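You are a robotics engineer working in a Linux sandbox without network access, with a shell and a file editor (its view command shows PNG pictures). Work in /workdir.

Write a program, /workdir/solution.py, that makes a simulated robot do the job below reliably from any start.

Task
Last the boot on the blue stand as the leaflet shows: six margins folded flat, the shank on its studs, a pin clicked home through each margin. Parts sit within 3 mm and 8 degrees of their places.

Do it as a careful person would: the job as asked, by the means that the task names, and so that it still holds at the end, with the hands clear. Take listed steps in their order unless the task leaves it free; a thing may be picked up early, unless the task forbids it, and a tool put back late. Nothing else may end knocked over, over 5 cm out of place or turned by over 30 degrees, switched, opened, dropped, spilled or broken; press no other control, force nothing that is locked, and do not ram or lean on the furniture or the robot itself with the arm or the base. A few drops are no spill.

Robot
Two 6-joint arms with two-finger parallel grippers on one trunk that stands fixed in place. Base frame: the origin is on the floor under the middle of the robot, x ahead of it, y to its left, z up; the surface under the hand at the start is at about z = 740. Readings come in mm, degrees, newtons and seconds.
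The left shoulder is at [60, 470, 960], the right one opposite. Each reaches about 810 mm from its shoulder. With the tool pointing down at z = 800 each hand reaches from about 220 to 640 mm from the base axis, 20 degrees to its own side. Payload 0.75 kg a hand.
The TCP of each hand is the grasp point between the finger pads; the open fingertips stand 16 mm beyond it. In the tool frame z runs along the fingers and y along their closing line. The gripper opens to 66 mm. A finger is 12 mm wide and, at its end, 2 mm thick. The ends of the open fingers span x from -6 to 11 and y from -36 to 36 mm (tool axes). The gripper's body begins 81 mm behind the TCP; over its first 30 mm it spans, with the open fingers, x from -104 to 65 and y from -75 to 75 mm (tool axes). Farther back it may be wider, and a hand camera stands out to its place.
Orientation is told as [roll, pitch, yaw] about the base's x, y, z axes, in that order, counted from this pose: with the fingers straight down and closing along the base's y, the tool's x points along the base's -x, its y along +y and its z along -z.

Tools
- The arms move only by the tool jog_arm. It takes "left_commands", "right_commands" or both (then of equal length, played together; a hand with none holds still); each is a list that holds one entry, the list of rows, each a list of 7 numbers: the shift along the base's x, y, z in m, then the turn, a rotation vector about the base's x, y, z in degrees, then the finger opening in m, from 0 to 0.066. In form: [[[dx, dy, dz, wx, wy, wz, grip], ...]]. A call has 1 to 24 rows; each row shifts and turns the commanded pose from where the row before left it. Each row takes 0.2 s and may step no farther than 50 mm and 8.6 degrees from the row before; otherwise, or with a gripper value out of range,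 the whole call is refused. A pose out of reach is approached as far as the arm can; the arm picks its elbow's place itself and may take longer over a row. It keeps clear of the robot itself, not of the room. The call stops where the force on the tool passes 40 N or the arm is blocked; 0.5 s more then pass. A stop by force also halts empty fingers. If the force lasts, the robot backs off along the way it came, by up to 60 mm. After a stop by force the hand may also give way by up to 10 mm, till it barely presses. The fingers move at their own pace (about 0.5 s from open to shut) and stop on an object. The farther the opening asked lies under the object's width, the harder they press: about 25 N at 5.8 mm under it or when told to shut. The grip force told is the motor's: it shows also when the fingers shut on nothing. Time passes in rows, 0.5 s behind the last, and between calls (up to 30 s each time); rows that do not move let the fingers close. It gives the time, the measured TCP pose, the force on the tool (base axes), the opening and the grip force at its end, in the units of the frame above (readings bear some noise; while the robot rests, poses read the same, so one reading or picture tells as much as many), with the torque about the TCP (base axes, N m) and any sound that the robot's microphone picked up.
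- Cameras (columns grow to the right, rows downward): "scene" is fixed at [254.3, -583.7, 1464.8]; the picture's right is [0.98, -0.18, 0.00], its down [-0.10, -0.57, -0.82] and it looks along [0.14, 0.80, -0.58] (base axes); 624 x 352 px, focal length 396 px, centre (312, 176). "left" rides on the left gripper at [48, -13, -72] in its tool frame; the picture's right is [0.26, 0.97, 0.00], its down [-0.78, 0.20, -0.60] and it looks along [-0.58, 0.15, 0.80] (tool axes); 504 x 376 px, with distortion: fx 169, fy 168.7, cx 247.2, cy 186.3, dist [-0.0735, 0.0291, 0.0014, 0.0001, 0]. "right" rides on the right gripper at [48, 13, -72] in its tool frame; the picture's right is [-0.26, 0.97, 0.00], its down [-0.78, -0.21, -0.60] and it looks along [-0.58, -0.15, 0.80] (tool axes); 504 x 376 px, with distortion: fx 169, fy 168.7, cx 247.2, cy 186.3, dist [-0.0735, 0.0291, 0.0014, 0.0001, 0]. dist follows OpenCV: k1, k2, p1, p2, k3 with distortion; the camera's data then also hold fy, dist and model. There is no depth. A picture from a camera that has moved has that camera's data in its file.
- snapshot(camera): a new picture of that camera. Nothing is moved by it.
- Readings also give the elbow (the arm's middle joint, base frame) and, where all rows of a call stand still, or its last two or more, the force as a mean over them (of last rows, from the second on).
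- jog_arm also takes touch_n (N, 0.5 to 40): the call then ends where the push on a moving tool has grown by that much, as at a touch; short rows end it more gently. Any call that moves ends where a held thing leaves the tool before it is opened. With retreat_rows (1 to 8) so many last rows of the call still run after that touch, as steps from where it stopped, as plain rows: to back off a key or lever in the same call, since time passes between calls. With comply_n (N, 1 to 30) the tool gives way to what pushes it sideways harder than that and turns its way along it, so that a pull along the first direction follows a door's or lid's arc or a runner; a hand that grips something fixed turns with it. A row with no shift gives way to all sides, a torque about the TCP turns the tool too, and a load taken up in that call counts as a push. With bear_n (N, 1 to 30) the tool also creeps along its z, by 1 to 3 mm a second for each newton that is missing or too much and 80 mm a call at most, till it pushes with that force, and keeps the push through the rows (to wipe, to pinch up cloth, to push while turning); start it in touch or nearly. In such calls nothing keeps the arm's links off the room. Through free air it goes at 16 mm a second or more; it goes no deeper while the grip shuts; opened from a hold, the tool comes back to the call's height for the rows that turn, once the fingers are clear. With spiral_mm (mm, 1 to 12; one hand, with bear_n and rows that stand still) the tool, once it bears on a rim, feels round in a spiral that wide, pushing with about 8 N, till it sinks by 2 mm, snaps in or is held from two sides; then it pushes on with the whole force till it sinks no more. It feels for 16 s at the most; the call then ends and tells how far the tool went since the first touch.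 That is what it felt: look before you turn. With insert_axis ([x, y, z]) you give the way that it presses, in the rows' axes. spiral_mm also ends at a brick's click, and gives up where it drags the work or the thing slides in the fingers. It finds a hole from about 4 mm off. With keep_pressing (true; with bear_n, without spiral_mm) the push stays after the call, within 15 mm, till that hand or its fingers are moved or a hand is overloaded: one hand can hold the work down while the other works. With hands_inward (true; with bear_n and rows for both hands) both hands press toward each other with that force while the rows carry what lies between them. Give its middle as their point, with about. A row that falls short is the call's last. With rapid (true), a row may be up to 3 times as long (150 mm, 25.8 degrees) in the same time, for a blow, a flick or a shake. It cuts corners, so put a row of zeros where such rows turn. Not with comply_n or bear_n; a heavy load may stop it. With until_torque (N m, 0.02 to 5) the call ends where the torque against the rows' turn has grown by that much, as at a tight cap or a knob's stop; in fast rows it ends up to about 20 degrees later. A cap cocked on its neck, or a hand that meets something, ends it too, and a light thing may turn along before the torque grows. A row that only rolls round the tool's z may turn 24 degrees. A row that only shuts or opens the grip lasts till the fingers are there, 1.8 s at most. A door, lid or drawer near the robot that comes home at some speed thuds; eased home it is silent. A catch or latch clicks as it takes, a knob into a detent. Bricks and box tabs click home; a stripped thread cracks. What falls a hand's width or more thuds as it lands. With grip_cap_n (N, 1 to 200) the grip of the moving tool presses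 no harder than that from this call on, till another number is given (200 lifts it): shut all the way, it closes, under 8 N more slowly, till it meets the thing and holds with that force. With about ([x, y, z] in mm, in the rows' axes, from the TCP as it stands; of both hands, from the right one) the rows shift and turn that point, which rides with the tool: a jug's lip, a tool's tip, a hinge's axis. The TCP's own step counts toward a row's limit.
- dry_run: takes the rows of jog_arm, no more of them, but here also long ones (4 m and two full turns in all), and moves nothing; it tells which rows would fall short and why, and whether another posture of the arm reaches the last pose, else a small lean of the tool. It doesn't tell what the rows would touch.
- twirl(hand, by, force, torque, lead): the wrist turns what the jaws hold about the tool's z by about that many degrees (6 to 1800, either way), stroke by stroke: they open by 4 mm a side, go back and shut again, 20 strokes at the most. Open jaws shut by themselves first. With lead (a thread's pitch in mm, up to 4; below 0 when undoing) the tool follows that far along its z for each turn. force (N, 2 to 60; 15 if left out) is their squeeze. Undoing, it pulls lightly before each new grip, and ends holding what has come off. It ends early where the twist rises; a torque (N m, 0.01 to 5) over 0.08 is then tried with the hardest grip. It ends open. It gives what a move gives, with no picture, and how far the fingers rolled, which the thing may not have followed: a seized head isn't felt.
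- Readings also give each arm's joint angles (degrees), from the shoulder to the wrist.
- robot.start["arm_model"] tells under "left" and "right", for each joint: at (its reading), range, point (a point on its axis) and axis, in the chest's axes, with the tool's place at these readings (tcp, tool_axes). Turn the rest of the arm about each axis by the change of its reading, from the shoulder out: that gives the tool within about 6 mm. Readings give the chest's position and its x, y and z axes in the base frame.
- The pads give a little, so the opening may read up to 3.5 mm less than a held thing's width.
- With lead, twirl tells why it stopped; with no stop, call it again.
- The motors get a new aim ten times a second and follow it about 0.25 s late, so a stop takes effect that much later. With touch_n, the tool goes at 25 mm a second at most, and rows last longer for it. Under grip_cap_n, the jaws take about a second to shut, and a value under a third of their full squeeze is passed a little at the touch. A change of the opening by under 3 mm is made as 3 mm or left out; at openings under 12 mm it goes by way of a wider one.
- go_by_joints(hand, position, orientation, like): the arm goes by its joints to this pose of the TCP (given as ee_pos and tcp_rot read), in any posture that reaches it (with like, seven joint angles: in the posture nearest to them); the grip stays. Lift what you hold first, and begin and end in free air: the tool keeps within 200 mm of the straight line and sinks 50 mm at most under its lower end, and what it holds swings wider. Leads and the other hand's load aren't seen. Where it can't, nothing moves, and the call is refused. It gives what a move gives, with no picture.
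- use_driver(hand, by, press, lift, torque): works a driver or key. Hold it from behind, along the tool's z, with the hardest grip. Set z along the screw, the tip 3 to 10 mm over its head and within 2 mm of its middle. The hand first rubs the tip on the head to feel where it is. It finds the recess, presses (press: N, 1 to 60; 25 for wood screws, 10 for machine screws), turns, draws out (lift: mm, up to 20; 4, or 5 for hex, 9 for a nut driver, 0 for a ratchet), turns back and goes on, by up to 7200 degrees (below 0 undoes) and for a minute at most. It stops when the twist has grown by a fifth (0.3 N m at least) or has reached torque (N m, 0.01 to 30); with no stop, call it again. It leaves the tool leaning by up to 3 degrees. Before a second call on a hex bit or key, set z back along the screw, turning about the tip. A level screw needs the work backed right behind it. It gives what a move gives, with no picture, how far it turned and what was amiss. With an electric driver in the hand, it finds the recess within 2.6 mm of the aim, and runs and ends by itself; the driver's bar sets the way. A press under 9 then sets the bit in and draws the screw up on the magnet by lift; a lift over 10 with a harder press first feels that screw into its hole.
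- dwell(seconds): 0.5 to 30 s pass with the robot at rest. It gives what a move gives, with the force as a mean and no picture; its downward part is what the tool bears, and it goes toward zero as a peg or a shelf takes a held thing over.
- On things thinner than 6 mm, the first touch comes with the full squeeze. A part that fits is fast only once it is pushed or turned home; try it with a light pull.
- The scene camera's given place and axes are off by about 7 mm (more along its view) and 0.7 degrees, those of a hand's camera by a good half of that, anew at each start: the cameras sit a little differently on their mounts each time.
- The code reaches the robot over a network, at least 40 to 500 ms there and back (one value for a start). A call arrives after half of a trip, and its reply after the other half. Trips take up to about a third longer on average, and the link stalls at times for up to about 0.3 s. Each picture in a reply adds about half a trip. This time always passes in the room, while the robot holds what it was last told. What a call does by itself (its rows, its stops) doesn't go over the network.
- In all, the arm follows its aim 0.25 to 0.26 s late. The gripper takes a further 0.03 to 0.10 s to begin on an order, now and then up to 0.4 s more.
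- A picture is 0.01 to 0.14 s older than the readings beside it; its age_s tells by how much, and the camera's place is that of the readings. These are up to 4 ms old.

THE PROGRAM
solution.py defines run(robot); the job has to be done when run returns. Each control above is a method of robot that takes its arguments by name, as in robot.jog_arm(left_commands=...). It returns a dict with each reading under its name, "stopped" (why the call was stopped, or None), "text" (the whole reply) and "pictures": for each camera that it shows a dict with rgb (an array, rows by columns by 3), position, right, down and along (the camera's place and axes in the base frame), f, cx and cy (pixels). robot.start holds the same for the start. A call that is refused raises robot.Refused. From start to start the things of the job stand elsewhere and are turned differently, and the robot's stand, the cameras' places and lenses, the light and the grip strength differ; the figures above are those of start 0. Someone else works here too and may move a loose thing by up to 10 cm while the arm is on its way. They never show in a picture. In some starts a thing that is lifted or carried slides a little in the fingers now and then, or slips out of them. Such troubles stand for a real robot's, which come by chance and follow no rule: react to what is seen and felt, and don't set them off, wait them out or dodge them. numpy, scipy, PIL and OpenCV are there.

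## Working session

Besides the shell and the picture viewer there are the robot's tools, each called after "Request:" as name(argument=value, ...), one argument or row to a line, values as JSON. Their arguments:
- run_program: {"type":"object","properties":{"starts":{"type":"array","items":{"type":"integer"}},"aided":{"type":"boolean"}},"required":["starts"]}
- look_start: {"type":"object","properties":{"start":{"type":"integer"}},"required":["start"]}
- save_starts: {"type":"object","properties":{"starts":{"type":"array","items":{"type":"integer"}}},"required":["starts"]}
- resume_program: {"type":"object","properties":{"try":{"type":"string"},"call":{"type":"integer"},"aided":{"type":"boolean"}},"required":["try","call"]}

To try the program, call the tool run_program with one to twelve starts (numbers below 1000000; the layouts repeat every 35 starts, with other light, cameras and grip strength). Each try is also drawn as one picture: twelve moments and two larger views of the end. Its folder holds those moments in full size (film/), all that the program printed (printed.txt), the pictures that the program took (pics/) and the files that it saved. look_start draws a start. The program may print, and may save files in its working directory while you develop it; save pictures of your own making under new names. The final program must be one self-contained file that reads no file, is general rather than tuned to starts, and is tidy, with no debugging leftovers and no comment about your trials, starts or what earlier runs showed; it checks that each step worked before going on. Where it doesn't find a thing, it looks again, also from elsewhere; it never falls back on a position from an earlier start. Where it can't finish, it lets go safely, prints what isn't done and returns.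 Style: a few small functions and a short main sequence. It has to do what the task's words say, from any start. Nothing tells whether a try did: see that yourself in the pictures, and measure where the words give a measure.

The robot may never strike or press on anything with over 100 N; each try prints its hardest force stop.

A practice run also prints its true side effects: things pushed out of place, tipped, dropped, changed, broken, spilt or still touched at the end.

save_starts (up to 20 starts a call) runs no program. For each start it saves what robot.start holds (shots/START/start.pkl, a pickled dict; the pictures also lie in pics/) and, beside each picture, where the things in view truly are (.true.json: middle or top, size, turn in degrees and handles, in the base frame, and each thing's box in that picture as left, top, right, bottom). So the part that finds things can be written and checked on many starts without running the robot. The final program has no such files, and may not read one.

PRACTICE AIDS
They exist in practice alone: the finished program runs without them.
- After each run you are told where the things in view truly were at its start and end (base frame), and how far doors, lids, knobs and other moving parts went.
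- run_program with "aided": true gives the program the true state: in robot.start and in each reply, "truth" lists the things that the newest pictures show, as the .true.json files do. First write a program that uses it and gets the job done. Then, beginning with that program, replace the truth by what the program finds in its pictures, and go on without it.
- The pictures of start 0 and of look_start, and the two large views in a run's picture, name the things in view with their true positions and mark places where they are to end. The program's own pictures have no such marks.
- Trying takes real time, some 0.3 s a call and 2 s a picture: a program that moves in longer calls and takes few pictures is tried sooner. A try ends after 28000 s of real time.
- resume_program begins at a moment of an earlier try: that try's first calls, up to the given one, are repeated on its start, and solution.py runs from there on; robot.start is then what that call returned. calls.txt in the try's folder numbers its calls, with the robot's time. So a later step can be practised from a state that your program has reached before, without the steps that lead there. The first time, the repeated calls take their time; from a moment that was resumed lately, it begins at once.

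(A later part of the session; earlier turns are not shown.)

Request:
run_program(
  starts=[107,122,123,124,93,128],
  aided=true,
)

```text
start 107: the program ran to its end; ended at 1528 s after 803 calls; force stops 0; side effects: none; picture: runs/033_start107/film.png
truly, at the start (base frame, mm): steel shank middle [475.0, -90.0, 762.0], turned -87.0 degrees; red lasting pin middle [407.0, 48.0, 750.0], turned -144.0 degrees; red lasting pin middle [286.0, 0.0, 746.0], turned -175.0 degrees; red lasting pin middle [547.0, 81.0, 746.0], turned -146.0 degrees; red lasting pin middle [445.0, -209.0, 746.0], turned -38.0 degrees; red lasting pin middle [517.0, -198.0, 746.0], turned 174.0 degrees; red lasting pin middle [539.0, -56.0, 746.0], turned -90.0 degrees; near ball margin middle [424.0, 121.0, 926.0], turned to 77.9 degrees (shut 0.0, open 80.0); near waist margin middle [430.0, 174.0, 926.0], turned to 75.9 degrees (shut 0.0, open 80.0); near heel margin middle [434.0, 227.0, 926.0], turned to 77.1 degrees (shut 0.0, open 80.0); far ball margin middle [500.0, 121.0, 926.0], turned to 76.6 degrees (shut 0.0, open 80.0); far waist margin middle [496.0, 174.0, 926.0], turned to 74.1 degrees (shut 0.0, open 80.0); far heel margin middle [492.0, 227.0, 926.0], turned to 74.5 degrees (shut 0.0, open 80.0); pin block middle [430.0, -93.0, 750.0], turned -87.0 degrees; orange heel lift middle [460.0, -320.0, 744.0], turned -88.0 degrees
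truly, at the end (base frame, mm): steel shank middle [463.0, 193.0, 919.0], turned -90.0 degrees; red lasting pin middle [487.0, 174.0, 923.0], turned 97.0 degrees; red lasting pin middle [491.0, 121.0, 923.0], turned 97.0 degrees; red lasting pin middle [439.0, 174.0, 923.0], turned 147.0 degrees; red lasting pin middle [483.0, 227.0, 923.0], turned 60.0 degrees; red lasting pin middle [443.0, 226.0, 923.0], turned 148.0 degrees; red lasting pin middle [434.0, 121.0, 923.0], turned 83.0 degrees; near heel margin middle [441.0, 227.0, 917.0], turned to -0.0 degrees (shut 0.0, open 80.0); orange flannel middle [404.0, 559.0, 759.0], its own corners [[318.0, 555.0, 741.0], [412.0, 491.0, 742.0], [508.0, 558.0, 742.0], [342.0, 647.0, 745.0]], 30% lying open; far heel margin middle [485.0, 227.0, 917.0], turned to -0.0 degrees (shut 0.0, open 80.0); brown heel lift middle [369.0, -410.0, 744.0], turned -100.0 degrees; near waist margin middle [437.0, 173.0, 917.0], turned to -0.0 degrees (shut 0.0, open 80.0); press bar middle [338.0, -595.0, 746.0], turned -90.0 degrees; far waist margin middle [489.0, 173.0, 917.0], turned to -0.0 degrees (shut 0.0, open 80.0); near ball margin middle [432.0, 121.0, 917.0], turned to -0.0 degrees (shut 0.0, open 80.0); orange heel lift middle [460.0, -320.0, 744.0], turned -88.0 degrees
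truly, parts that move: near ball margin turns from 0 (shut) to 80 (open) degrees: 77.9 at the start, -0 to 77.9 on the way, -0 at the end; near waist margin turns from 0 (shut) to 80 (open) degrees: 75.9 at the start, -0 to 75.9 on the way, -0 at the end; near heel margin turns from 0 (shut) to 80 (open) degrees: 77.1 at the start, -0 to 77.1 on the way, -0 at the end; far ball margin turns from 0 (shut) to 80 (open) degrees: 76.6 at the start, -0 to 76.6 on the way, -0 at the end; far waist margin turns from 0 (shut) to 80 (open) degrees: 74.1 at the start, -0 to 74.1 on the way, -0 at the end; far heel margin turns from 0 (shut) to 80 (open) degrees: 74.5 at the start, -0 to 74.5 on the way, -0 at the end
.0 t90
[777 1488s] spot_pin v116 by [0. 0. 0.] at [452.3 229.8 955.3] TRUE [444.0, 226.0, 956.0] y147.0 t2
[785 1497s] spot_pin v117 by [ 0.  -0.3 -0. ] at [451.  229.9 927.2] TRUE [443.0, 226.0, 927.0] y148.0 t2
[788 1501s] TEXT ['heard: snap']
[789 1503s]   depth -0.3
[789 1503s] pin_sinks True h-89 t54 from [ 0.1 -0.1] to [0.1 0.3] 6:7.2 9:5.1 12:4.4 15:3.8 18:3.4 21:-0.3 21:-0.3
[798 1518s] final [[-23.8, -0.1, 12.7], [24.0, -0.3, 12.6], [20.7, 52.7, 12.4], [-20.0, 52.2, 13.4], [-29.1, -53.7, 12.0], [27.6, -53.5, 12.5]]
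[803 1528s] DONE
[803 1528s] END real 1242 s, cpu 55 s, 121 pictures

start 122: the program ran to its end; ended at 1765 s after 970 calls; force stops 0; side effects: none; picture: runs/033_start122/film.png
truly, at the start (base frame, mm): steel shank middle [543.0, -20.0, 762.0], turned -90.0 degrees; red lasting pin middle [356.0, 180.0, 746.0], turned -88.0 degrees; red lasting pin middle [583.0, 60.0, 746.0], turned -174.0 degrees; red lasting pin middle [496.0, -178.0, 746.0], turned -78.0 degrees; red lasting pin middle [509.0, -59.0, 752.0], turned 171.0 degrees; red lasting pin middle [492.0, 10.0, 764.0], turned 173.0 degrees; red lasting pin middle [467.0, -123.0, 746.0], turned 179.0 degrees; near ball margin middle [474.0, 171.0, 926.0], turned to 77.9 degrees (shut 0.0, open 80.0); near waist margin middle [480.0, 224.0, 926.0], turned to 75.9 degrees (shut 0.0, open 80.0); near heel margin middle [484.0, 277.0, 926.0], turned to 77.1 degrees (shut 0.0, open 80.0); far ball margin middle [550.0, 171.0, 926.0], turned to 76.6 degrees (shut 0.0, open 80.0); far waist margin middle [546.0, 224.0, 926.0], turned to 74.1 degrees (shut 0.0, open 80.0); far heel margin middle [542.0, 277.0, 926.0], turned to 74.5 degrees (shut 0.0, open 80.0); pin block middle [498.0, -20.0, 750.0], turned -90.0 degrees
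truly, at the end (base frame, mm): steel shank middle [513.0, 243.0, 919.0], turned 90.0 degrees; red lasting pin middle [540.0, 171.0, 923.0], turned 105.0 degrees; red lasting pin middle [484.0, 172.0, 923.0], turned 62.0 degrees; red lasting pin middle [489.0, 224.0, 923.0], turned 111.0 degrees; red lasting pin middle [533.0, 277.0, 923.0], turned 98.0 degrees; red lasting pin middle [537.0, 224.0, 923.0], turned 104.0 degrees; press bar middle [388.0, -545.0, 746.0], turned -90.0 degrees; brown heel lift middle [419.0, -360.0, 744.0], turned -100.0 degrees; near waist margin middle [487.0, 223.0, 917.0], turned to -0.0 degrees (shut 0.0, open 80.0); far waist margin middle [539.0, 223.0, 917.0], turned to -0.0 degrees (shut 0.0, open 80.0); near ball margin middle [482.0, 171.0, 917.0], turned to -0.0 degrees (shut 0.0, open 80.0); far ball margin middle [543.0, 171.0, 917.0], turned to -0.0 degrees (shut 0.0, open 80.0); orange heel lift middle [420.0, -730.0, 744.0], turned -83.0 degrees; orange heel lift middle [510.0, -270.0, 744.0], turned -88.0 degrees
truly, parts that move: near ball margin turns from 0 (shut) to 80 (open) degrees: 77.9 at the start, -0 to 77.9 on the way, -0 at the end; near waist margin turns from 0 (shut) to 80 (open) degrees: 75.9 at the start, -0 to 75.9 on the way, -0 at the end; near heel margin turns from 0 (shut) to 80 (open) degrees: 77.1 at the start, -0 to 77.1 on the way, -0 at the end; far ball margin turns from 0 (shut) to 80 (open) degrees: 76.6 at the start, -0 to 76.6 on the way, -0 at the end; far waist margin turns from 0 (shut) to 80 (open) degrees: 74.1 at the start, -0 to 74.1 on the way, -0 at the end; far heel margin turns from 0 (shut) to 80 (open) degrees: 74.5 at the start, -0 to 74.5 on the way, -0 at the end
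grip on the pin
[960 1740s] survey v201 shank [539.3 -19.1 762. ] y-87 e0 pins [[652.0, -1.0, 746.0]]
[960 1740s] cheapest cost 12.4 (the right camera gets no view)
[962 1746s] cheapest cost 13.4 (the right camera gets no view)
[965 1754s] locate_pin v203 [653.5   1.4 746.6] y-98 e0 shaft [0.0, 0.0, 0.34, 0.0] TRUE [655.0, 6.0, 746.0] y174.0 t90
[965 1754s]   TROUBLE in cheapest no hand gets a grip on the pin
set_pin, attempt 8: no hand gets a grip on the pin
Stopped, as no hand gets a grip on the pin. Not done: 1 pins.
[970 1765s] NOT DONE
[970 1765s] END real 1411 s, cpu 61 s, 204 pictures

start 123: the program ran to its end; ended at 1387 s after 749 calls; force stops 0; side effects: none; picture: runs/033_start123/film.png
truly, at the start (base frame, mm): steel shank middle [493.0, -70.0, 762.0], turned -90.0 degrees; red lasting pin middle [561.0, -187.0, 746.0], turned -151.0 degrees; red lasting pin middle [500.0, -169.0, 746.0], turned 62.0 degrees; red lasting pin middle [300.0, 41.0, 746.0], turned -180.0 degrees; red lasting pin middle [348.0, 60.0, 746.0], turned -13.0 degrees; red lasting pin middle [337.0, -53.0, 746.0], turned 63.0 degrees; near ball margin middle [424.0, 121.0, 926.0], turned to 77.9 degrees (shut 0.0, open 80.0); near waist margin middle [430.0, 174.0, 926.0], turned to 75.9 degrees (shut 0.0, open 80.0); near heel margin middle [434.0, 227.0, 926.0], turned to 77.1 degrees (shut 0.0, open 80.0); far ball margin middle [500.0, 121.0, 926.0], turned to 76.6 degrees (shut 0.0, open 80.0); far waist margin middle [496.0, 174.0, 926.0], turned to 74.1 degrees (shut 0.0, open 80.0); far heel margin middle [492.0, 227.0, 926.0], turned to 74.5 degrees (shut 0.0, open 80.0); pin block middle [448.0, -70.0, 750.0], turned -90.0 degrees
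truly, at the end (base frame, mm): steel shank middle [464.0, 193.0, 919.0], turned -90.0 degrees; red lasting pin middle [443.0, 227.0, 923.0], turned 99.0 degrees; red lasting pin middle [434.0, 121.0, 923.0], turned 106.0 degrees; red lasting pin middle [439.0, 174.0, 923.0], turned 55.0 degrees; red lasting pin middle [490.0, 121.0, 923.0], turned 78.0 degrees; red lasting pin middle [483.0, 227.0, 923.0], turned 104.0 degrees; red lasting pin middle [487.0, 174.0, 923.0], turned 78.0 degrees; near heel margin middle [441.0, 227.0, 917.0], turned to -0.0 degrees (shut 0.0, open 80.0); far heel margin middle [485.0, 227.0, 917.0], turned to -0.0 degrees (shut 0.0, open 80.0); brown heel lift middle [369.0, -410.0, 744.0], turned -100.0 degrees; near waist margin middle [437.0, 173.0, 917.0], turned to -0.0 degrees (shut 0.0, open 80.0); press bar middle [338.0, -595.0, 746.0], turned -90.0 degrees; far waist margin middle [489.0, 173.0, 917.0], turned to -0.0 degrees (shut 0.0, open 80.0); near ball margin middle [432.0, 121.0, 917.0], turned to -0.0 degrees (shut 0.0, open 80.0); orange heel lift middle [460.0, -320.0, 744.0], turned -88.0 degrees; far ball margin middle [493.0, 121.0, 917.0], turned to -0.0 degrees (shut 0.0, open 80.0)
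truly, parts that move: near ball margin turns from 0 (shut) to 80 (open) degrees: 77.9 at the start, -0 to 77.9 on the way, -0 at the end; near waist margin turns from 0 (shut) to 80 (open) degrees: 75.9 at the start, -0 to 75.9 on the way, -0 at the end; near heel margin turns from 0 (shut) to 80 (open) degrees: 77.1 at the start, -0 to 77.1 on the way, -0 at the end; far ball margin turns from 0 (shut) to 80 (open) degrees: 76.6 at the start, -0 to 76.6 on the way, -0 at the end; far waist margin turns from 0 (shut) to 80 (open) degrees: 74.1 at the start, -0 to 74.1 on the way, -0 at the end; far heel margin turns from 0 (shut) to 80 (open) degrees: 74.5 at the start, -0 to 74.5 on the way, -0 at the end
 t90
[721 1345s] spot_pin v103 by [0.2 0.2 0. ] at [453.9 227.4 954.7] TRUE [444.0, 225.0, 955.0] y99.0 t1
[731 1356s] spot_pin v104 by [ 0.5 -0.   0. ] at [452.2 228.6 926.7] TRUE [443.0, 227.0, 928.0] y100.0 t1
[734 1360s] TEXT ['heard: snap']
[735 1362s]   depth -1.1
[735 1362s] pin_sinks True h-90 t54 from [-0.   0.5] to [0.1 0.6] 6:7.2 9:5.2 12:4.5 15:4.1 18:2.8 21:-0.3 21:-0.6
[744 1377s] final [[20.8, 52.9, 11.7], [24.1, -0.3, 12.2], [-23.8, -0.2, 12.2], [-20.0, 52.6, 13.4], [-28.7, -55.4, 10.8], [27.3, -53.5, 11.7]]
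[749 1387s] DONE
[749 1387s] END real 1132 s, cpu 47 s, 108 pictures

start 124: the program ran to its end; ended at 2147 s after 1200 calls; force stops 2, the hardest at 40 N; side effects: none; picture: runs/033_start124/film.png
truly, at the start (base frame, mm): steel shank middle [547.0, -5.0, 762.0], turned -83.0 degrees; red lasting pin middle [384.0, -32.0, 746.0], turned 30.0 degrees; red lasting pin middle [455.0, -128.0, 746.0], turned -17.0 degrees; red lasting pin middle [644.0, 73.0, 746.0], turned 100.0 degrees; red lasting pin middle [364.0, 5.0, 746.0], turned -5.0 degrees; red lasting pin middle [510.0, 22.0, 752.0], turned 15.0 degrees; red lasting pin middle [350.0, 205.0, 746.0], turned -112.0 degrees; near heel margin middle [484.0, 277.0, 926.0], turned to 77.1 degrees (shut 0.0, open 80.0); near waist margin middle [480.0, 224.0, 926.0], turned to 75.9 degrees (shut 0.0, open 80.0); near ball margin middle [474.0, 171.0, 926.0], turned to 77.9 degrees (shut 0.0, open 80.0); far heel margin middle [542.0, 277.0, 926.0], turned to 74.5 degrees (shut 0.0, open 80.0); far waist margin middle [546.0, 224.0, 926.0], turned to 74.1 degrees (shut 0.0, open 80.0); far ball margin middle [550.0, 171.0, 926.0], turned to 76.6 degrees (shut 0.0, open 80.0); pin block middle [502.0, -10.0, 750.0], turned -83.0 degrees; orange heel lift middle [510.0, -270.0, 744.0], turned -88.0 degrees; brown heel lift middle [419.0, -360.0, 744.0], turned -100.0 degrees
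truly, at the end (base frame, mm): steel shank middle [513.0, 244.0, 919.0], turned 90.0 degrees; red lasting pin middle [533.0, 277.0, 923.0], turned 111.0 degrees; red lasting pin middle [484.0, 171.0, 923.0], turned 98.0 degrees; red lasting pin middle [493.0, 276.0, 923.0], turned 29.0 degrees; red lasting pin middle [537.0, 224.0, 923.0], turned 169.0 degrees; red lasting pin middle [489.0, 224.0, 923.0], turned 69.0 degrees; red lasting pin middle [541.0, 171.0, 923.0], turned 73.0 degrees; near heel margin middle [491.0, 277.0, 917.0], turned to -0.0 degrees (shut 0.0, open 80.0); far heel margin middle [535.0, 277.0, 917.0], turned to -0.0 degrees (shut 0.0, open 80.0); near waist margin middle [487.0, 223.0, 917.0], turned to -0.0 degrees (shut 0.0, open 80.0); orange flannel middle [454.0, 609.0, 759.0], its own corners [[369.0, 605.0, 741.0], [462.0, 541.0, 742.0], [558.0, 608.0, 742.0], [392.0, 697.0, 745.0]], 30% lying open; press bar middle [388.0, -545.0, 746.0], turned -90.0 degrees; far waist margin middle [539.0, 223.0, 917.0], turned to -0.0 degrees (shut 0.0, open 80.0); near ball margin middle [482.0, 171.0, 917.0], turned to -0.0 degrees (shut 0.0, open 80.0); brown heel lift middle [419.0, -360.0, 744.0], turned -100.0 degrees; far ball margin middle [543.0, 171.0, 917.0], turned to -0.0 degrees (shut 0.0, open 80.0)
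truly, parts that move: near heel margin turns from 0 (shut) to 80 (open) degrees: 77.1 at the start, -0 to 77.1 on the way, -0 at the end; near waist margin turns from 0 (shut) to 80 (open) degrees: 75.9 at the start, -0 to 75.9 on the way, -0 at the end; near ball margin turns from 0 (shut) to 80 (open) degrees: 77.9 at the start, -0 to 77.9 on the way, -0 at the end; far heel margin turns from 0 (shut) to 80 (open) degrees: 74.5 at the start, -0 to 74.5 on the way, -0 at the end; far waist margin turns from 0 (shut) to 80 (open) degrees: 74.1 at the start, -0 to 74.1 on the way, -0 at the end; far ball margin turns from 0 (shut) to 80 (open) degrees: 76.6 at the start, -0 to 76.6 on the way, -0 at the end
9.0 t90
[1170 2108s] spot_pin v192 by [-1.   0.2 -0. ] at [489.2 276.6 957.4] TRUE [493.0, 274.0, 958.0] y31.0 t1
[1184 2121s] spot_pin v193 by [ 0.5 -0.3  0. ] at [488.3 278.8 924.6] TRUE [493.0, 276.0, 926.0] y29.0 t2
[1185 2122s] TEXT ['heard: snap']
[1186 2124s]   depth -1.5
[1186 2124s] pin_sinks True h-91 t55 from [-0.8 -0.1] to [-0.2  0.4] 6:6.7 9:4.2 12:1.9 15:-0.9 15:-1.0
[1195 2138s] final [[21.3, 52.4, 11.5], [24.5, -0.6, 11.5], [-23.8, -0.2, 11.7], [-27.4, -57.4, 9.5], [27.8, -54.1, 11.3], [-19.4, 52.7, 11.6]]
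[1200 2147s] DONE
[1200 2147s] END real 1708 s, cpu 82 s, 197 pictures

start 93: the program ran to its end; ended at 2027 s after 1072 calls; force stops 0; side effects: none; picture: runs/033_start93/film.png
truly, at the start (base frame, mm): steel shank middle [543.0, -20.0, 762.0], turned -90.0 degrees; red lasting pin middle [387.0, 13.0, 746.0], turned 1.0 degrees; red lasting pin middle [522.0, -109.0, 746.0], turned 15.0 degrees; red lasting pin middle [392.0, 126.0, 746.0], turned 16.0 degrees; red lasting pin middle [344.0, -113.0, 746.0], turned 21.0 degrees; red lasting pin middle [505.0, 9.0, 752.0], turned -174.0 degrees; red lasting pin middle [411.0, -110.0, 746.0], turned -161.0 degrees; near ball margin middle [474.0, 171.0, 926.0], turned to 77.9 degrees (shut 0.0, open 80.0); near waist margin middle [480.0, 224.0, 926.0], turned to 75.9 degrees (shut 0.0, open 80.0); near heel margin middle [484.0, 277.0, 926.0], turned to 77.1 degrees (shut 0.0, open 80.0); far ball margin middle [550.0, 171.0, 926.0], turned to 76.6 degrees (shut 0.0, open 80.0); far waist margin middle [546.0, 224.0, 926.0], turned to 74.1 degrees (shut 0.0, open 80.0); far heel margin middle [542.0, 277.0, 926.0], turned to 74.5 degrees (shut 0.0, open 80.0); pin block middle [498.0, -20.0, 750.0], turned -90.0 degrees
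truly, at the end (base frame, mm): steel shank middle [513.0, 244.0, 919.0], turned 90.0 degrees; red lasting pin middle [541.0, 171.0, 923.0], turned 81.0 degrees; red lasting pin middle [489.0, 224.0, 923.0], turned 78.0 degrees; red lasting pin middle [537.0, 225.0, 923.0], turned 91.0 degrees; red lasting pin middle [493.0, 277.0, 923.0], turned 9.0 degrees; red lasting pin middle [484.0, 171.0, 923.0], turned 101.0 degrees; red lasting pin middle [533.0, 277.0, 923.0], turned 106.0 degrees; near heel margin middle [491.0, 277.0, 917.0], turned to -0.0 degrees (shut 0.0, open 80.0); far heel margin middle [535.0, 277.0, 917.0], turned to -0.0 degrees (shut 0.0, open 80.0); near waist margin middle [487.0, 223.0, 917.0], turned to -0.0 degrees (shut 0.0, open 80.0); press bar middle [388.0, -545.0, 746.0], turned -90.0 degrees; far waist margin middle [539.0, 223.0, 917.0], turned to -0.0 degrees (shut 0.0, open 80.0); near ball margin middle [482.0, 171.0, 917.0], turned to -0.0 degrees (shut 0.0, open 80.0); brown heel lift middle [419.0, -360.0, 744.0], turned -100.0 degrees; far ball margin middle [543.0, 171.0, 917.0], turned to -0.0 degrees (shut 0.0, open 80.0)
truly, parts that move: near ball margin turns from 0 (shut) to 80 (open) degrees: 77.9 at the start, -0 to 77.9 on the way, -0 at the end; near waist margin turns from 0 (shut) to 80 (open) degrees: 75.9 at the start, -0 to 75.9 on the way, -0 at the end; near heel margin turns from 0 (shut) to 80 (open) degrees: 77.1 at the start, -0 to 77.1 on the way, -0 at the end; far ball margin turns from 0 (shut) to 80 (open) degrees: 76.6 at the start, -0 to 76.6 on the way, -0 at the end; far waist margin turns from 0 (shut) to 80 (open) degrees: 74.1 at the start, -0 to 74.1 on the way, -0 at the end; far heel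 margin turns from 0 (shut) to 80 (open) degrees: 74.5 at the start, -0 to 74.5 on the way, -0 at the end
y169.0 t90
[1047 1989s] spot_pin v180 by [-0.3  0.   0. ] at [491.9 277.3 958.5] TRUE [494.0, 275.0, 958.0] y9.0 t1
[1056 1999s] spot_pin v181 by [ 0.5 -0.2 -0. ] at [490.9 278.2 925.9] TRUE [493.0, 276.0, 926.0] y9.0 t3
[1057 2001s] TEXT ['heard: snap']
[1058 2002s]   depth -1.0
[1058 2002s] pin_sinks True h-90 t55 from [ 0.1 -0.5] to [0.9 0.1] 6:7.4 9:4.7 12:3.3 15:-0.4 15:-0.5
[1067 2018s] final [[19.5, 52.7, 12.8], [24.1, -0.1, 12.1], [-20.1, 52.3, 12.6], [-24.0, -0.1, 11.7], [26.9, -52.6, 12.8], [-28.8, -54.6, 11.6]]
[1072 2027s] DONE
[1072 2027s] END real 1508 s, cpu 64 s, 185 pictures

start 128: the program ran to its end; ended at 1476 s after 896 calls; force stops 0; side effects: none; picture: runs/033_start128/film.png
truly, at the start (base frame, mm): steel shank middle [543.0, -20.0, 762.0], turned -90.0 degrees; red lasting pin middle [387.0, 13.0, 746.0], turned 1.0 degrees; red lasting pin middle [521.0, -109.0, 746.0], turned 15.0 degrees; red lasting pin middle [392.0, 125.0, 746.0], turned 16.0 degrees; red lasting pin middle [344.0, -113.0, 746.0], turned 21.0 degrees; red lasting pin middle [505.0, 8.0, 752.0], turned -174.0 degrees; red lasting pin middle [411.0, -110.0, 746.0], turned -161.0 degrees; near ball margin middle [474.0, 171.0, 926.0], turned to 77.9 degrees (shut 0.0, open 80.0); near waist margin middle [480.0, 224.0, 926.0], turned to 75.9 degrees (shut 0.0, open 80.0); near heel margin middle [484.0, 277.0, 926.0], turned to 77.1 degrees (shut 0.0, open 80.0); far ball margin middle [550.0, 171.0, 926.0], turned to 76.6 degrees (shut 0.0, open 80.0); far waist margin middle [546.0, 224.0, 926.0], turned to 74.1 degrees (shut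 0.0, open 80.0); far heel margin middle [542.0, 277.0, 926.0], turned to 74.5 degrees (shut 0.0, open 80.0); pin block middle [498.0, -20.0, 750.0], turned -90.0 degrees; brown heel lift middle [419.0, -360.0, 744.0], turned -100.0 degrees; orange heel lift middle [510.0, -270.0, 744.0], turned -88.0 degrees
truly, at the end (base frame, mm): steel shank middle [513.0, 244.0, 919.0], turned 90.0 degrees; red lasting pin middle [537.0, 225.0, 923.0], turned 78.0 degrees; red lasting pin middle [489.0, 224.0, 923.0], turned 104.0 degrees; red lasting pin middle [533.0, 277.0, 923.0], turned 89.0 degrees; red lasting pin middle [540.0, 172.0, 923.0], turned 145.0 degrees; red lasting pin middle [493.0, 277.0, 923.0], turned 94.0 degrees; red lasting pin middle [484.0, 171.0, 923.0], turned 105.0 degrees; near heel margin middle [491.0, 277.0, 917.0], turned to -0.0 degrees (shut 0.0, open 80.0); far heel margin middle [535.0, 277.0, 917.0], turned to -0.0 degrees (shut 0.0, open 80.0); near waist margin middle [487.0, 223.0, 917.0], turned to -0.0 degrees (shut 0.0, open 80.0); press bar middle [388.0, -545.0, 746.0], turned -90.0 degrees; far waist margin middle [539.0, 223.0, 917.0], turned to -0.0 degrees (shut 0.0, open 80.0); near ball margin middle [482.0, 171.0, 917.0], turned to -0.0 degrees (shut 0.0, open 80.0); brown heel lift middle [419.0, -360.0, 744.0], turned -100.0 degrees; far ball margin middle [543.0, 171.0, 917.0], turned to -0.0 degrees (shut 0.0, open 80.0)
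truly, parts that move: near ball margin turns from 0 (shut) to 80 (open) degrees: 77.9 at the start, -0 to 77.9 on the way, -0 at the end; near waist margin turns from 0 (shut) to 80 (open) degrees: 75.9 at the start, -0 to 75.9 on the way, -0 at the end; near heel margin turns from 0 (shut) to 80 (open) degrees: 77.1 at the start, -0 to 77.1 on the way, -0 at the end; far ball margin turns from 0 (shut) to 80 (open) degrees: 76.6 at the start, -0 to 76.6 on the way, -0 at the end; far waist margin turns from 0 (shut) to 80 (open) degrees: 74.1 at the start, -0 to 74.1 on the way, -0 at the end; far heel margin turns from 0 (shut) to 80 (open) degrees: 74.5 at the start, -0 to 74.5 on the way, -0 at the end
y122.0 t90
[870 1439s] spot_pin v130 by [ 0.8  0.3 -0. ] at [492.8 273.7 955.7] TRUE [495.0, 273.0, 955.0] y94.0 t1
[878 1447s] spot_pin v131 by [0. 0. 0.] at [490.6 277.1 927.8] TRUE [493.0, 277.0, 927.0] y94.0 t1
[881 1451s] TEXT ['heard: snap']
[882 1452s]   depth -0.7
[882 1452s] pin_sinks True h-89 t55 from [0.2 0.2] to [0.7 0.7] 6:6.0 9:5.2 12:4.6 15:3.7 18:1.6 21:-0.7 21:-0.7
[891 1466s] final [[20.7, 52.2, 12.9], [-23.9, -1.2, 12.7], [-19.8, 52.8, 12.8], [25.5, -0.5, 13.9], [-29.2, -53.6, 12.4], [27.3, -52.3, 13.2]]
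[896 1476s] DONE
[896 1476s] END real 1179 s, cpu 46 s, 135 pictures
```

```bash
cd /workdir && grep -v '^ *$' runs/033_start122/printed.txt | cut -c1-230 | grep -v 'best_shank\|touch\|spot_pin\|depth\|heard: snap' | sed -n 1,95p
```

```text
[57 111s] calibrate [ 0.41  0.23 -0.5  -1.33  1.15  1.03  2.63  1.97 -4.81  0.64  0.44  0.35 -0.29  2.73 -0.84] [ 0.91 -0.09 -0.03 -2.08  0.77 -0.2   1.43  4.72 -3.65 -0.07 -0.17 -0.18  1.98  0.11 -1.91] boot [510.7 225.6 916. ] y
[57 111s] survey v26 shank [539.3 -19.1 762. ] y-87 e0 pins [[588.0, 63.0, 747.0], [490.0, 12.0, 769.0], [493.0, -172.0, 746.0], [472.0, -122.0, 745.0], [507.0, -64.0, 752.0], [353.0, 186.0, 746.0]]
[91 168s] fold_side v27 [74.1, -0.0, 76.6, 74.5, -0.0, 0.1]
[130 222s] fold_side v28 [0.5, -0.0, -0.0, -0.0, -0.0, 0.1]
[137 241s] locate_shank v30 [541.3 -19.  761. ] y-89 e0 TRUE [543.0, -20.0, 762.0] y-90.0 t0
[140 249s] spot_shank v31 by [0. 0. 0.]
[152 261s] take right h-89 t-42 w12.0 held [34.   0.  39.1] a-138 TRUE [543.0, -20.0, 762.0] y-90.0 t0
[152 261s] cheapest cost 14.5 (the rake does not reach the pin)
[198 343s] rake [588.  63. 747.]
[237 416s] survey v44 shank [539.3 -19.1 762. ] y-87 e0 pins [[493.0, -172.0, 747.0], [472.0, -122.0, 746.0], [490.0, 12.0, 770.0], [580.0, 13.0, 747.0], [506.0, -64.0, 753.0], [354.0, 187.0, 747.0]]
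[243 437s] locate_shank v46 [540.8 -19.6 761. ] y-89 e0 TRUE [543.0, -20.0, 762.0] y-90.0 t0
[243 437s] cheapest cost 17.0 (no hand gets a grip on the shank)
[245 442s] spot_shank v47 by [-0.5  0.5  0. ]
[257 454s] take right h76 t40 w11.8 held [ 3.9 -0.  15.9] a-40 TRUE [543.0, -20.0, 762.0] y-90.0 t0
[264 465s] lay_down right h80 t40 [395.3  95.6 742. ] y-100 e0
[272 489s] locate_shank v49 [395.6  97.1 742. ] y-100 e0 TRUE [398.0, 97.0, 742.0] y-100.0 t0
[274 493s] spot_shank v50 by [0. 0. 0.]
[286 505s] take left h80 t15 w11.8 held [ 3.8 -0.  15.2] a-15 TRUE [398.0, 97.0, 742.0] y-100.0 t0
[289 516s] spot_shank v51 by [0. 0. 0.]
[300 527s] shank_sinks True -0.1 at [0.5 0.5]
[315 547s] press_on (False, np.float64(-0.10369570251953064))10:0.1
[321 559s] studs_show v52 True
[326 571s] locate_pin v56 [353.3 186.5 745.2] y-89 e0 shaft [0.02, 0.04, 0.3, 0.17] TRUE [356.0, 180.0, 746.0] y-88.0 t90
[342 594s] take left h91 t-35 w10.6 held [ 0.8  0.  10.2] a36 TRUE [356.0, 180.0, 746.0] y-88.0 t90
[358 617s] pin_sinks True h-89 t55 from [0.4 0.1] to [0.2 0.5] 6:6.5 9:4.5 12:3.5 15:0.6 18:-1.1 18:-1.1
[366 634s] locate_pin v61 [ 471.4 -122.6  746. ] y179 e0 shaft [0.02, 0.01, 0.04, 0.42] TRUE [467.0, -123.0, 746.0] y179.0 t90
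[381 650s] take right h-1 t15 w10.4 held [ 0.9 -0.  12. ] a-15 TRUE [467.0, -123.0, 746.0] y179.0 t90
[389 664s] lay_down right h80 t14 [361.3  -9.4 746. ] y-100 e0
[395 681s] locate_pin v64 [362.4  -8.  746. ] y-100 e0 shaft [0.02, 0.0, 0.22, 0.22] TRUE [364.0, -15.0, 746.0] y-10.0 t90
[404 696s] take left h80 t-35 w10.6 held [ 3.4  0.  12.2] a34 TRUE [364.0, -15.0, 746.0] y-10.0 t90
[421 721s] pin_sinks True h-90 t55 from [ 0.8 -0.3] to [0.3 0.5] 6:6.6 9:4.0 12:3.3 15:2.5 18:-1.6 18:-1.6
[430 746s] locate_pin v69 [489.3  11.8 771.2] y1 e-90 shaft [0.0, 0.02, 0.0, 0.05] TRUE [492.0, 10.0, 766.0] y173.0 t0
[449 772s] hold_block right h81 t56 at [471.9 -31.1 763.9] F [6.5, 5.7, 23.9]
[459 798s] TEXT ['stopped in row 3 (left hand): the held thing left the tool; the commanded pose is now the measured one']
[462 805s] pull_out [495.6   5.6 805.7] y-33 e-88 -24:-11.3 10:0.2 11:1.6 11:2.7 12:4.7 12:34.4
[464 808s] take NOT HELD left h-14 t45
[473 837s] locate_pin v72 [498.    7.7 776.2] y179 e-86 shaft [0.0, 0.15, 0.0, 0.03] TRUE [500.0, 7.0, 772.0] y170.0 t6
[492 862s] hold_block right h100 t55 at [476.5 -42.1 764. ] F [-10.2, -5.5, 28.1]
[497 871s] pull_out [502.5   3.1 795.5] y-159 e-87 -24:-16.3 10:1.7
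[498 872s] take left h-16 t45 w10.4 held [ 5.5  0.  10.4] a40 TRUE [500.0, 7.0, 772.0] y170.0 t6
[516 901s] pin_sinks True h-90 t51 from [-0.2 -0.2] to [ 0.4 -0.1] 6:6.3 9:3.6 12:2.1 15:-1.7 15:-1.8
[526 928s] locate_pin v77 [ 493.6 -171.7  745.4] y-79 e0 shaft [0.02, 0.02, 0.12, 0.06] TRUE [496.0, -178.0, 746.0] y-78.0 t90
[541 950s] take right h101 t15 w10.4 held [ 4.6  0.  11. ] a-15 TRUE [496.0, -178.0, 746.0] y-78.0 t90
[549 962s] lay_down right h80 t15 [363.3  -8.2 746. ] y-100 e0
[555 980s] locate_pin v80 [360.9  -6.7 745.5] y-100 e0 shaft [0.0, 0.0, 0.3, 0.24] TRUE [362.0, -13.0, 746.0] y171.0 t90
[568 998s] take left h80 t-35 w10.4 held [ 3.4  0.  12.2] a35 TRUE [362.0, -13.0, 746.0] y171.0 t90
[586 1023s] pin_sinks True h-89 t55 from [0.3 1. ] to [0.  1.2] 6:7.9 9:5.4 12:3.2 15:3.1 18:-1.6 18:-1.6
[595 1043s] locate_pin v85 [508.4 -68.5 753.3] y77 e0 shaft [0.35, 0.45, 0.02, 0.0] TRUE [511.0, -64.0, 752.0] y171.0 t91
[595 1043s] cheapest cost 20.9 (no hand gets a grip on the pin)
[609 1060s] take NOT HELD right h-3 t45
[615 1073s] locate_pin v88 [508.3 -67.7 753.5] y78 e0 shaft [0.32, 0.45, 0.0, 0.0] TRUE [511.0, -63.0, 752.0] y173.0 t90
[615 1073s] cheapest cost 20.3 (no hand gets a grip on the pin)
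[629 1093s] take NOT HELD right h178 t-35
[636 1114s] locate_pin v91 [508.8 -67.4 753.3] y79 e0 shaft [0.35, 0.48, 0.02, 0.0] TRUE [511.0, -63.0, 752.0] y173.0 t90
[636 1114s] cheapest cost 21.5 (no hand gets a grip on the pin)
[650 1130s] take right h-1 t25 w30.4 held [ 5.9 -7.3 10.5] a149 TRUE [511.0, -63.0, 752.0] y173.0 t90
[658 1149s] lay_down right h180 t32 [363.1 -79.1 746. ] y-100 e0
[666 1173s] locate_pin v94 [366.7 -81.3 745.2] y-95 e0 shaft [0.01, 0.03, 0.24, 0.25] TRUE [368.0, -88.0, 746.0] y-5.0 t90
[679 1194s] take left h85 t-35 w10.4 held [ 3.1  0.  12. ] a35 TRUE [368.0, -88.0, 746.0] y-5.0 t90
[690 1214s] pin_sinks True h-90 t55 from [0.5 0.3] to [0.2 0.5] 6:5.2 9:2.7 12:-1.2 12:-1.3
[700 1239s]   TROUBLE in locate_pin a pin is not plain to see
set_pin, attempt 1: a pin is not plain to see
[732 1298s] survey v111 shank [539.3 -19.1 762. ] y-87 e0 pins [[652.0, 2.0, 747.0]]
[732 1298s] cheapest cost 12.4 (the right camera gets no view)
[734 1304s] cheapest cost 13.4 (the right camera gets no view)
[737 1312s] locate_pin v113 [653.5   1.8 746.3] y-96 e0 shaft [0.0, 0.0, 0.4, 0.0] TRUE [655.0, 6.0, 746.0] y174.0 t90
[737 1312s]   TROUBLE in cheapest no hand gets a grip on the pin
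set_pin, attempt 2: no hand gets a grip on the pin
[758 1351s] cheapest cost 13.6 (the left camera gets no view)
[770 1371s] survey v126 shank [539.3 -19.1 762. ] y-87 e0 pins [[652.0, 3.0, 747.0]]
[770 1371s] cheapest cost 12.5 (the right camera gets no view)
[773 1378s] cheapest cost 13.5 (the right camera gets no view)
[776 1386s] locate_pin v128 [653.6   2.  746.3] y-98 e0 shaft [0.0, 0.0, 0.37, 0.0] TRUE [655.0, 6.0, 746.0] y174.0 t90
[776 1386s]   TROUBLE in cheapest no hand gets a grip on the pin
set_pin, attempt 3: no hand gets a grip on the pin
[809 1447s] survey v141 shank [539.3 -19.1 762. ] y-87 e0 pins [[652.0, 2.0, 747.0]]
[809 1447s] cheapest cost 12.5 (the right camera gets no view)
[811 1452s] cheapest cost 13.5 (the right camera gets no view)
[814 1460s] locate_pin v143 [653.2   1.8 746.7] y-99 e0 shaft [0.0, 0.0, 0.44, 0.0] TRUE [655.0, 6.0, 746.0] y174.0 t90
[814 1460s]   TROUBLE in cheapest no hand gets a grip on the pin
set_pin, attempt 4: no hand gets a grip on the pin
[846 1519s] survey v156 shank [539.3 -19.1 762. ] y-87 e0 pins [[652.0, 1.0, 746.0]]
[846 1519s] cheapest cost 12.4 (the right camera gets no view)
[848 1524s] cheapest cost 13.4 (the right camera gets no view)
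[851 1532s] locate_pin v158 [653.2   1.8 746.4] y-99 e0 shaft [0.0, 0.0, 0.41, 0.0] TRUE [655.0, 6.0, 746.0] y174.0 t90
[851 1532s]   TROUBLE in cheapest no hand gets a grip on the pin
set_pin, attempt 5: no hand gets a grip on the pin
[872 1570s] cheapest cost 14.1 (the left camera gets no view)
[884 1590s] survey v171 shank [539.3 -19.1 762. ] y-87 e0 pins [[652.0, 2.0, 747.0]]
[884 1590s] cheapest cost 12.5 (the right camera gets no view)
[887 1598s] cheapest cost 13.5 (the right camera gets no view)
[890 1606s] locate_pin v173 [653.5   1.9 746.4] y-98 e0 shaft [0.0, 0.0, 0.38, 0.0] TRUE [655.0, 6.0, 746.0] y174.0 t90
[890 1606s]   TROUBLE in cheapest no hand gets a grip on the pin
set_pin, attempt 6: no hand gets a grip on the pin
[922 1664s] survey v186 shank [539.3 -19.1 762. ] y-87 e0 pins [[653.0, 0.0, 746.0]]
```

```bash
cd /workdir && grep -v '^ *$' runs/033_start124/printed.txt | cut -c1-230 | grep -v 'best_shank\|touch\|spot_pin\|depth\|heard: snap' | sed -n 1,140p
```

```text
[57 108s] calibrate [ 0.12 -0.03  0.22  0.38  1.07  2.1  -4.07  2.33  8.45  0.29 -0.11  0.01 -0.17 -0.06  0.26] [ 0.49  0.04  0.04 -0.89 -0.21 -2.85 -1.89  0.41 -2.12  0.58  0.2  -0.   -1.63 -0.74 -0.1 ] boot [509.1 226.1 916. ] y
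[57 108s] survey v26 shank [542.2  -4.1 762. ] y-81 e0 pins [[508.0, 19.0, 753.0], [640.0, 69.0, 746.0], [447.0, -126.0, 746.0], [376.0, -35.0, 747.0], [355.0, 6.0, 746.0], [348.0, 211.0, 747.0]]
[88 163s] fold_side v27 [74.1, -0.0, 76.6, 74.5, 0.0, -0.0]
[126 216s] fold_side v28 [-0.0, -0.0, -0.0, -0.0, -0.0, 0.0]
[133 235s] locate_shank v30 [543.7  -3.9 762. ] y-83 e0 TRUE [547.0, -5.0, 762.0] y-83.0 t0
[136 243s] spot_shank v31 by [0.5 0.  0. ]
[144 252s] take right h-83 t-42 w11.8 held [34.4 -0.  39.8] a-138 TRUE [547.0, -5.0, 762.0] y-83.0 t0
[144 252s] cheapest cost 36.5 (the rake does not reach the pin)
[171 304s] rake [640.  69. 746.]
[213 381s] survey v44 shank [542.2  -4.1 762. ] y-81 e0 pins [[446.0, -125.0, 747.0], [508.0, 18.0, 753.0], [605.0, 62.0, 747.0], [376.0, -35.0, 747.0], [355.0, 6.0, 747.0], [347.0, 211.0, 747.0]]
[219 402s] locate_shank v46 [543.2  -4.5 762. ] y-83 e0 TRUE [547.0, -6.0, 762.0] y-84.0 t0
[222 410s] spot_shank v47 by [0.5 0.5 0. ]
[237 424s] take right h-83 t-42 w12.0 held [35.2  0.  39.9] a-138 TRUE [547.0, -6.0, 762.0] y-84.0 t0
[237 424s] cheapest cost 16.7 (the rake does not reach the pin)
[281 505s] rake [605.  62. 747.]
[323 581s] survey v60 shank [540.2  -4.4 762. ] y-81 e0 pins [[447.0, -126.0, 747.0], [508.0, 18.0, 754.0], [585.0, 25.0, 747.0], [376.0, -35.0, 747.0], [355.0, 6.0, 746.0], [347.0, 211.0, 746.0]]
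[329 601s] locate_shank v62 [540.6  -3.4 761. ] y-83 e0 TRUE [544.0, -5.0, 762.0] y-84.0 t0
[332 610s] spot_shank v63 by [0. 0. 0.]
[348 625s] take right h-83 t-42 w12.0 held [34.2  0.  39.3] a-138 TRUE [544.0, -5.0, 762.0] y-84.0 t0
[348 625s] cheapest cost 24.0 (the rake does not reach the pin)
[379 690s] rake [585.  25. 747.]
[417 762s] survey v76 shank [539.9  -2.4 762. ] y-81 e0 pins [[447.0, -126.0, 747.0], [508.0, 18.0, 753.0], [583.0, -40.0, 747.0], [355.0, 6.0, 746.0], [376.0, -35.0, 747.0], [347.0, 211.0, 747.0]]
[423 783s] locate_shank v78 [539.5  -3.5 762. ] y-83 e0 TRUE [543.0, -5.0, 762.0] y-83.0 t0
[423 783s] cheapest cost 21.1 (no hand gets a grip on the shank)
[426 791s] spot_shank v79 by [-0.  -0.5  0. ]
[443 807s] take right h82 t40 w11.8 held [ 4.7  0.  15.9] a-40 TRUE [543.0, -5.0, 762.0] y-83.0 t0
[450 818s] lay_down right h80 t40 [393.7  96.6 742. ] y-100 e0
[458 843s] locate_shank v81 [394.1  99.1 742. ] y-100 e0 TRUE [398.0, 98.0, 742.0] y-101.0 t0
[460 846s] spot_shank v82 by [0. 0. 0.]
[471 858s] take left h80 t15 w11.8 held [ 3.6 -0.  15.3] a-15 TRUE [398.0, 98.0, 742.0] y-101.0 t0
[473 869s]   TROUBLE in set_shank the shank has slipped
set_shank, attempt 1: the shank has slipped
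[485 893s] lay_down left h80 t16 [392.3  94.8 742. ] y-100 e0
[514 949s] survey v95 shank [392.4  94.5 742. ] y-99 e0 pins [[507.0, 18.0, 753.0], [447.0, -125.0, 747.0], [583.0, -39.0, 747.0], [375.0, -34.0, 747.0], [348.0, 212.0, 747.0], [355.0, 7.0, 746.0]]
[520 970s] locate_shank v97 [392.5  95.  741. ] y-100 e0 TRUE [396.0, 94.0, 742.0] y-100.0 t0
[524 986s] spot_shank v98 by [-0.  -0.5  0. ]
[532 995s] take left h80 t15 w11.8 held [ 1.5  0.  15.8] a-15 TRUE [396.0, 94.0, 742.0] y-100.0 t0
[535 1006s] spot_shank v99 by [0. 0. 0.]
[544 1015s] shank_sinks False 5.6 at [ 0.5 -1.7]
[553 1024s] shank_sinks False 5.7 at [0.9 2.1]
[565 1036s] shank_sinks True 0.5 at [-0.6  0.6]
[584 1060s] press_on (False, np.float64(-0.6735053495672219))10:0.7
[590 1072s] studs_show v100 True
[595 1083s]   TROUBLE in locate_pin a pin is not plain to see
set_pin, attempt 1: a pin is not plain to see
[616 1122s] cheapest cost 12.9 (the left camera gets no view)
[628 1143s] survey v117 shank [392.4  94.5 742. ] y-99 e0 pins [[446.0, -126.0, 746.0], [375.0, -35.0, 747.0], [583.0, -40.0, 748.0], [354.0, 6.0, 746.0], [508.0, 17.0, 752.0], [315.0, 138.0, 747.0]]
[633 1156s] locate_pin v119 [314.4 138.4 745.8] y-111 e0 shaft [0.0, 0.03, 0.19, 0.16] TRUE [316.0, 133.0, 746.0] y158.0 t90
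[650 1180s] take left h69 t-35 w10.3 held [ 2.6  0.  11.6] a35 TRUE [316.0, 133.0, 746.0] y158.0 t90
[663 1202s] pin_sinks True h-90 t55 from [0.  0.2] to [-0.1  0.8] 6:4.9 9:3.2 12:-1.1 12:-1.0
[671 1222s] locate_pin v123 [355.    7.  747.5] y-4 e12 shaft [0.01, 0.03, 0.27, 0.06] TRUE [364.0, 5.0, 746.0] y-5.0 t90
[683 1235s] take left h-4 t15 w10.6 held [ 3.   0.  12.1] a177 TRUE [364.0, 5.0, 746.0] y-5.0 t90
[690 1248s] lay_down left h-101 t3 [361.1  58.8 746. ] y-100 e0
[695 1260s] locate_pin v126 [365.9  58.6 746.2] y-100 e0 shaft [0.0, 0.0, 0.26, 0.37] TRUE [369.0, 52.0, 746.0] y-10.0 t90
[708 1277s] take left h80 t-35 w10.6 held [ 3.7  0.  12.7] a35 TRUE [369.0, 52.0, 746.0] y-10.0 t90
[727 1304s] pin_sinks True h-90 t54 from [1.2 0.2] to [0.  0.6] 6:7.2 9:4.7 12:3.5 15:3.0 18:2.7 21:-1.5 21:-1.6
[737 1328s] locate_pin v131 [375.6 -33.9 748. ] y30 e0 shaft [0.34, 0.06, 0.01, 0.01] TRUE [384.0, -32.0, 746.0] y30.0 t90
[750 1350s] take right h30 t15 w10.6 held [ 1.8 -0.  11.9] a165 TRUE [384.0, -32.0, 746.0] y30.0 t90
[756 1362s] lay_down right h-81 t15 [392.1 -82.4 746. ] y-80 e0
[765 1392s] locate_pin v134 [392.6 -81.1 747.4] y-79 e0 shaft [0.02, 0.0, 0.2, 0.22] TRUE [397.0, -87.0, 746.0] y10.0 t90
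[780 1414s] take left h101 t-35 w10.6 held [ 2.6  0.  11.9] a35 TRUE [397.0, -87.0, 746.0] y10.0 t90
[794 1438s] pin_sinks True h-90 t54 from [-0.1  0.2] to [0.1 0.3] 6:5.3 9:3.5 12:2.3 15:-1.6 15:-1.7
[802 1455s] locate_pin v139 [ 446.8 -126.   745.4] y-18 e0 shaft [0.32, 0.23, 0.0, 0.02] TRUE [455.0, -128.0, 746.0] y-17.0 t90
[812 1469s] take right h-18 t15 w10.6 held [ 2.1  0.  11.3] a165 TRUE [455.0, -128.0, 746.0] y-17.0 t90
[819 1481s] lay_down right h-81 t15 [396.4 -78.8 746. ] y-80 e0
[828 1511s] locate_pin v142 [397.9 -77.7 747.2] y-79 e0 shaft [0.01, 0.0, 0.19, 0.19] TRUE [402.0, -84.0, 746.0] y10.0 t90
[843 1532s] take left h101 t-35 w10.6 held [ 3.3  0.  12.3] a35 TRUE [402.0, -84.0, 746.0] y10.0 t90
[861 1559s] pin_sinks True h-90 t54 from [0.  0.2] to [-0.   0.4] 6:5.4 9:3.8 12:2.8 15:-0.3 15:-1.1
[874 1590s] locate_pin v148 [507.2  17.6 754.1] y87 e0 shaft [0.11, 0.0, 0.0, 0.01, 0.0, 0.05, 0.01, 0.1, 0.0, 0.08] TRUE [511.0, 22.0, 752.0] y-1.0 t90
[874 1590s] cheapest cost 16.1 (no hand gets a grip on the pin)
[890 1610s] take NOT HELD right h62 t35
[897 1634s] locate_pin v151 [503.7  14.8 756.2] y85 e-10 shaft [0.11, 0.25, 0.0, 0.0] TRUE [508.0, 19.0, 752.0] y0.0 t90
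[897 1634s] cheapest cost 19.6 (no hand gets a grip on the pin)
[920 1663s] TEXT ['stopped in row 1 (right hand): the force on the tool passed its limit at 40 N (the readings are from after the stop); the commanded pose is now the measured one']
[922 1665s] take NOT HELD right h-120 t-25
[930 1690s] locate_pin v154 [506.9  16.7 756.5] y85 e-10 shaft [0.13, 0.15, 0.0, 0.02] TRUE [511.0, 21.0, 752.0] y-1.0 t90
[930 1690s] cheapest cost 13.4 (no hand gets a grip on the pin)
[948 1716s] TEXT ['stopped in row 1 (right hand): the force on the tool passed its limit at 40 N (the readings are from after the stop); the commanded pose is now the measured one']
[950 1718s] take NOT HELD right h85 t45
[956 1737s] locate_pin v157 [511.3  20.3 752.8] y90 e0 shaft [0.16, 0.0, 0.0, 0.02] TRUE [514.0, 24.0, 752.0] y-1.0 t90
[956 1737s] cheapest cost 20.5 (no hand gets a grip on the pin)
[972 1755s] take NOT HELD right h65 t45
[980 1780s] locate_pin v160 [509.   24.8 756. ] y82 e-12 shaft [0.0, 0.0, 0.12, 0.16] TRUE [514.0, 29.0, 752.0] y-3.0 t90
[980 1780s] cheapest cost 20.9 (no hand gets a grip on the pin)
[1002 1808s] take NOT HELD right h37 t35
[1010 1833s]   TROUBLE in locate_pin a pin is not plain to see
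set_pin, attempt 1: a pin is not plain to see
[1044 1895s] survey v176 shank [392.4  94.5 742. ] y-99 e0 pins [[587.0, -38.0, 746.0], [493.0, 11.0, 753.0]]
[1051 1918s] locate_pin v178 [492.2  11.  755.3] y87 e0 shaft [0.31, 0.32, 0.0, 0.0] TRUE [497.0, 15.0, 752.0] y-2.0 t90
[1051 1918s] cheapest cost 49.6 (no hand gets a grip on the pin)
[1067 1936s] take left h7 t25 w30.2 held [ 6.8 -5.7 10.6] a161 TRUE [497.0, 15.0, 752.0] y-2.0 t90
[1074 1950s] lay_down left h-60 t19 [394.5  59.8 746. ] y20 e0
[1080 1964s] locate_pin v181 [396.2  57.4 747.1] y29 e0 shaft [0.2, 0.32, 0.02, 0.02] TRUE [405.0, 59.0, 746.0] y-61.0 t90
[1095 1986s] take left h-151 t-35 w10.3 held [ 4.7 -0.  12.9] a35 TRUE [405.0, 59.0, 746.0] y-61.0 t90
[1114 2010s] pin_sinks True h-90 t56 from [-0.1  0.6] to [0.2 1. ] 6:7.4 9:4.8 12:3.9 15:3.6 18:2.8 21:2.5 24:-1.3 21:-1.3
[1126 2040s] locate_pin v187 [587.  -36.6 746. ] y96 e0 shaft [0.06, 0.11, 0.0, 0.07, 0.06, 0.11, 0.05, 0.0, 0.07, 0.0] TRUE [589.0, -33.0, 746.0] y7.0 t90
[1126 2040s] cheapest cost 22.4 (no hand gets a grip on the pin)
[1138 2054s] take right h16 t45 w30.5 held [ 4.8 -9.9 11. ] a132 TRUE [589.0, -33.0, 746.0] y7.0 t90
[1145 2065s] lay_down right h39 t49 [360.4 130.4 746. ] y119 e0
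[1152 2083s] locate_pin v190 [357.9 133.4 746.2] y129 e0 shaft [0.17, 0.25, 0.0, 0.0] TRUE [359.0, 137.0, 746.0] y39.0 t90
[1167 2101s] take left h-76 t-35 w10.6 held [ 5.5  0.  13.4] a35 TRUE [359.0, 137.0, 746.0] y39.0 t90
[1186 2124s] pin_sinks True h-91 t55 from [-0.8 -0.1] to [-0.2  0.4] 6:6.7 9:4.2 12:1.9 15:-0.9 15:-1.0
[1195 2138s] final [[21.3, 52.4, 11.5], [24.5, -0.6, 11.5], [-23.8, -0.2, 11.7], [-27.4, -57.4, 9.5], [27.8, -54.1, 11.3], [-19.4, 52.7, 11.6]]
[1200 2147s] DONE
[1200 2147s] END real 1708 s, cpu 82 s, 197 pictures
```

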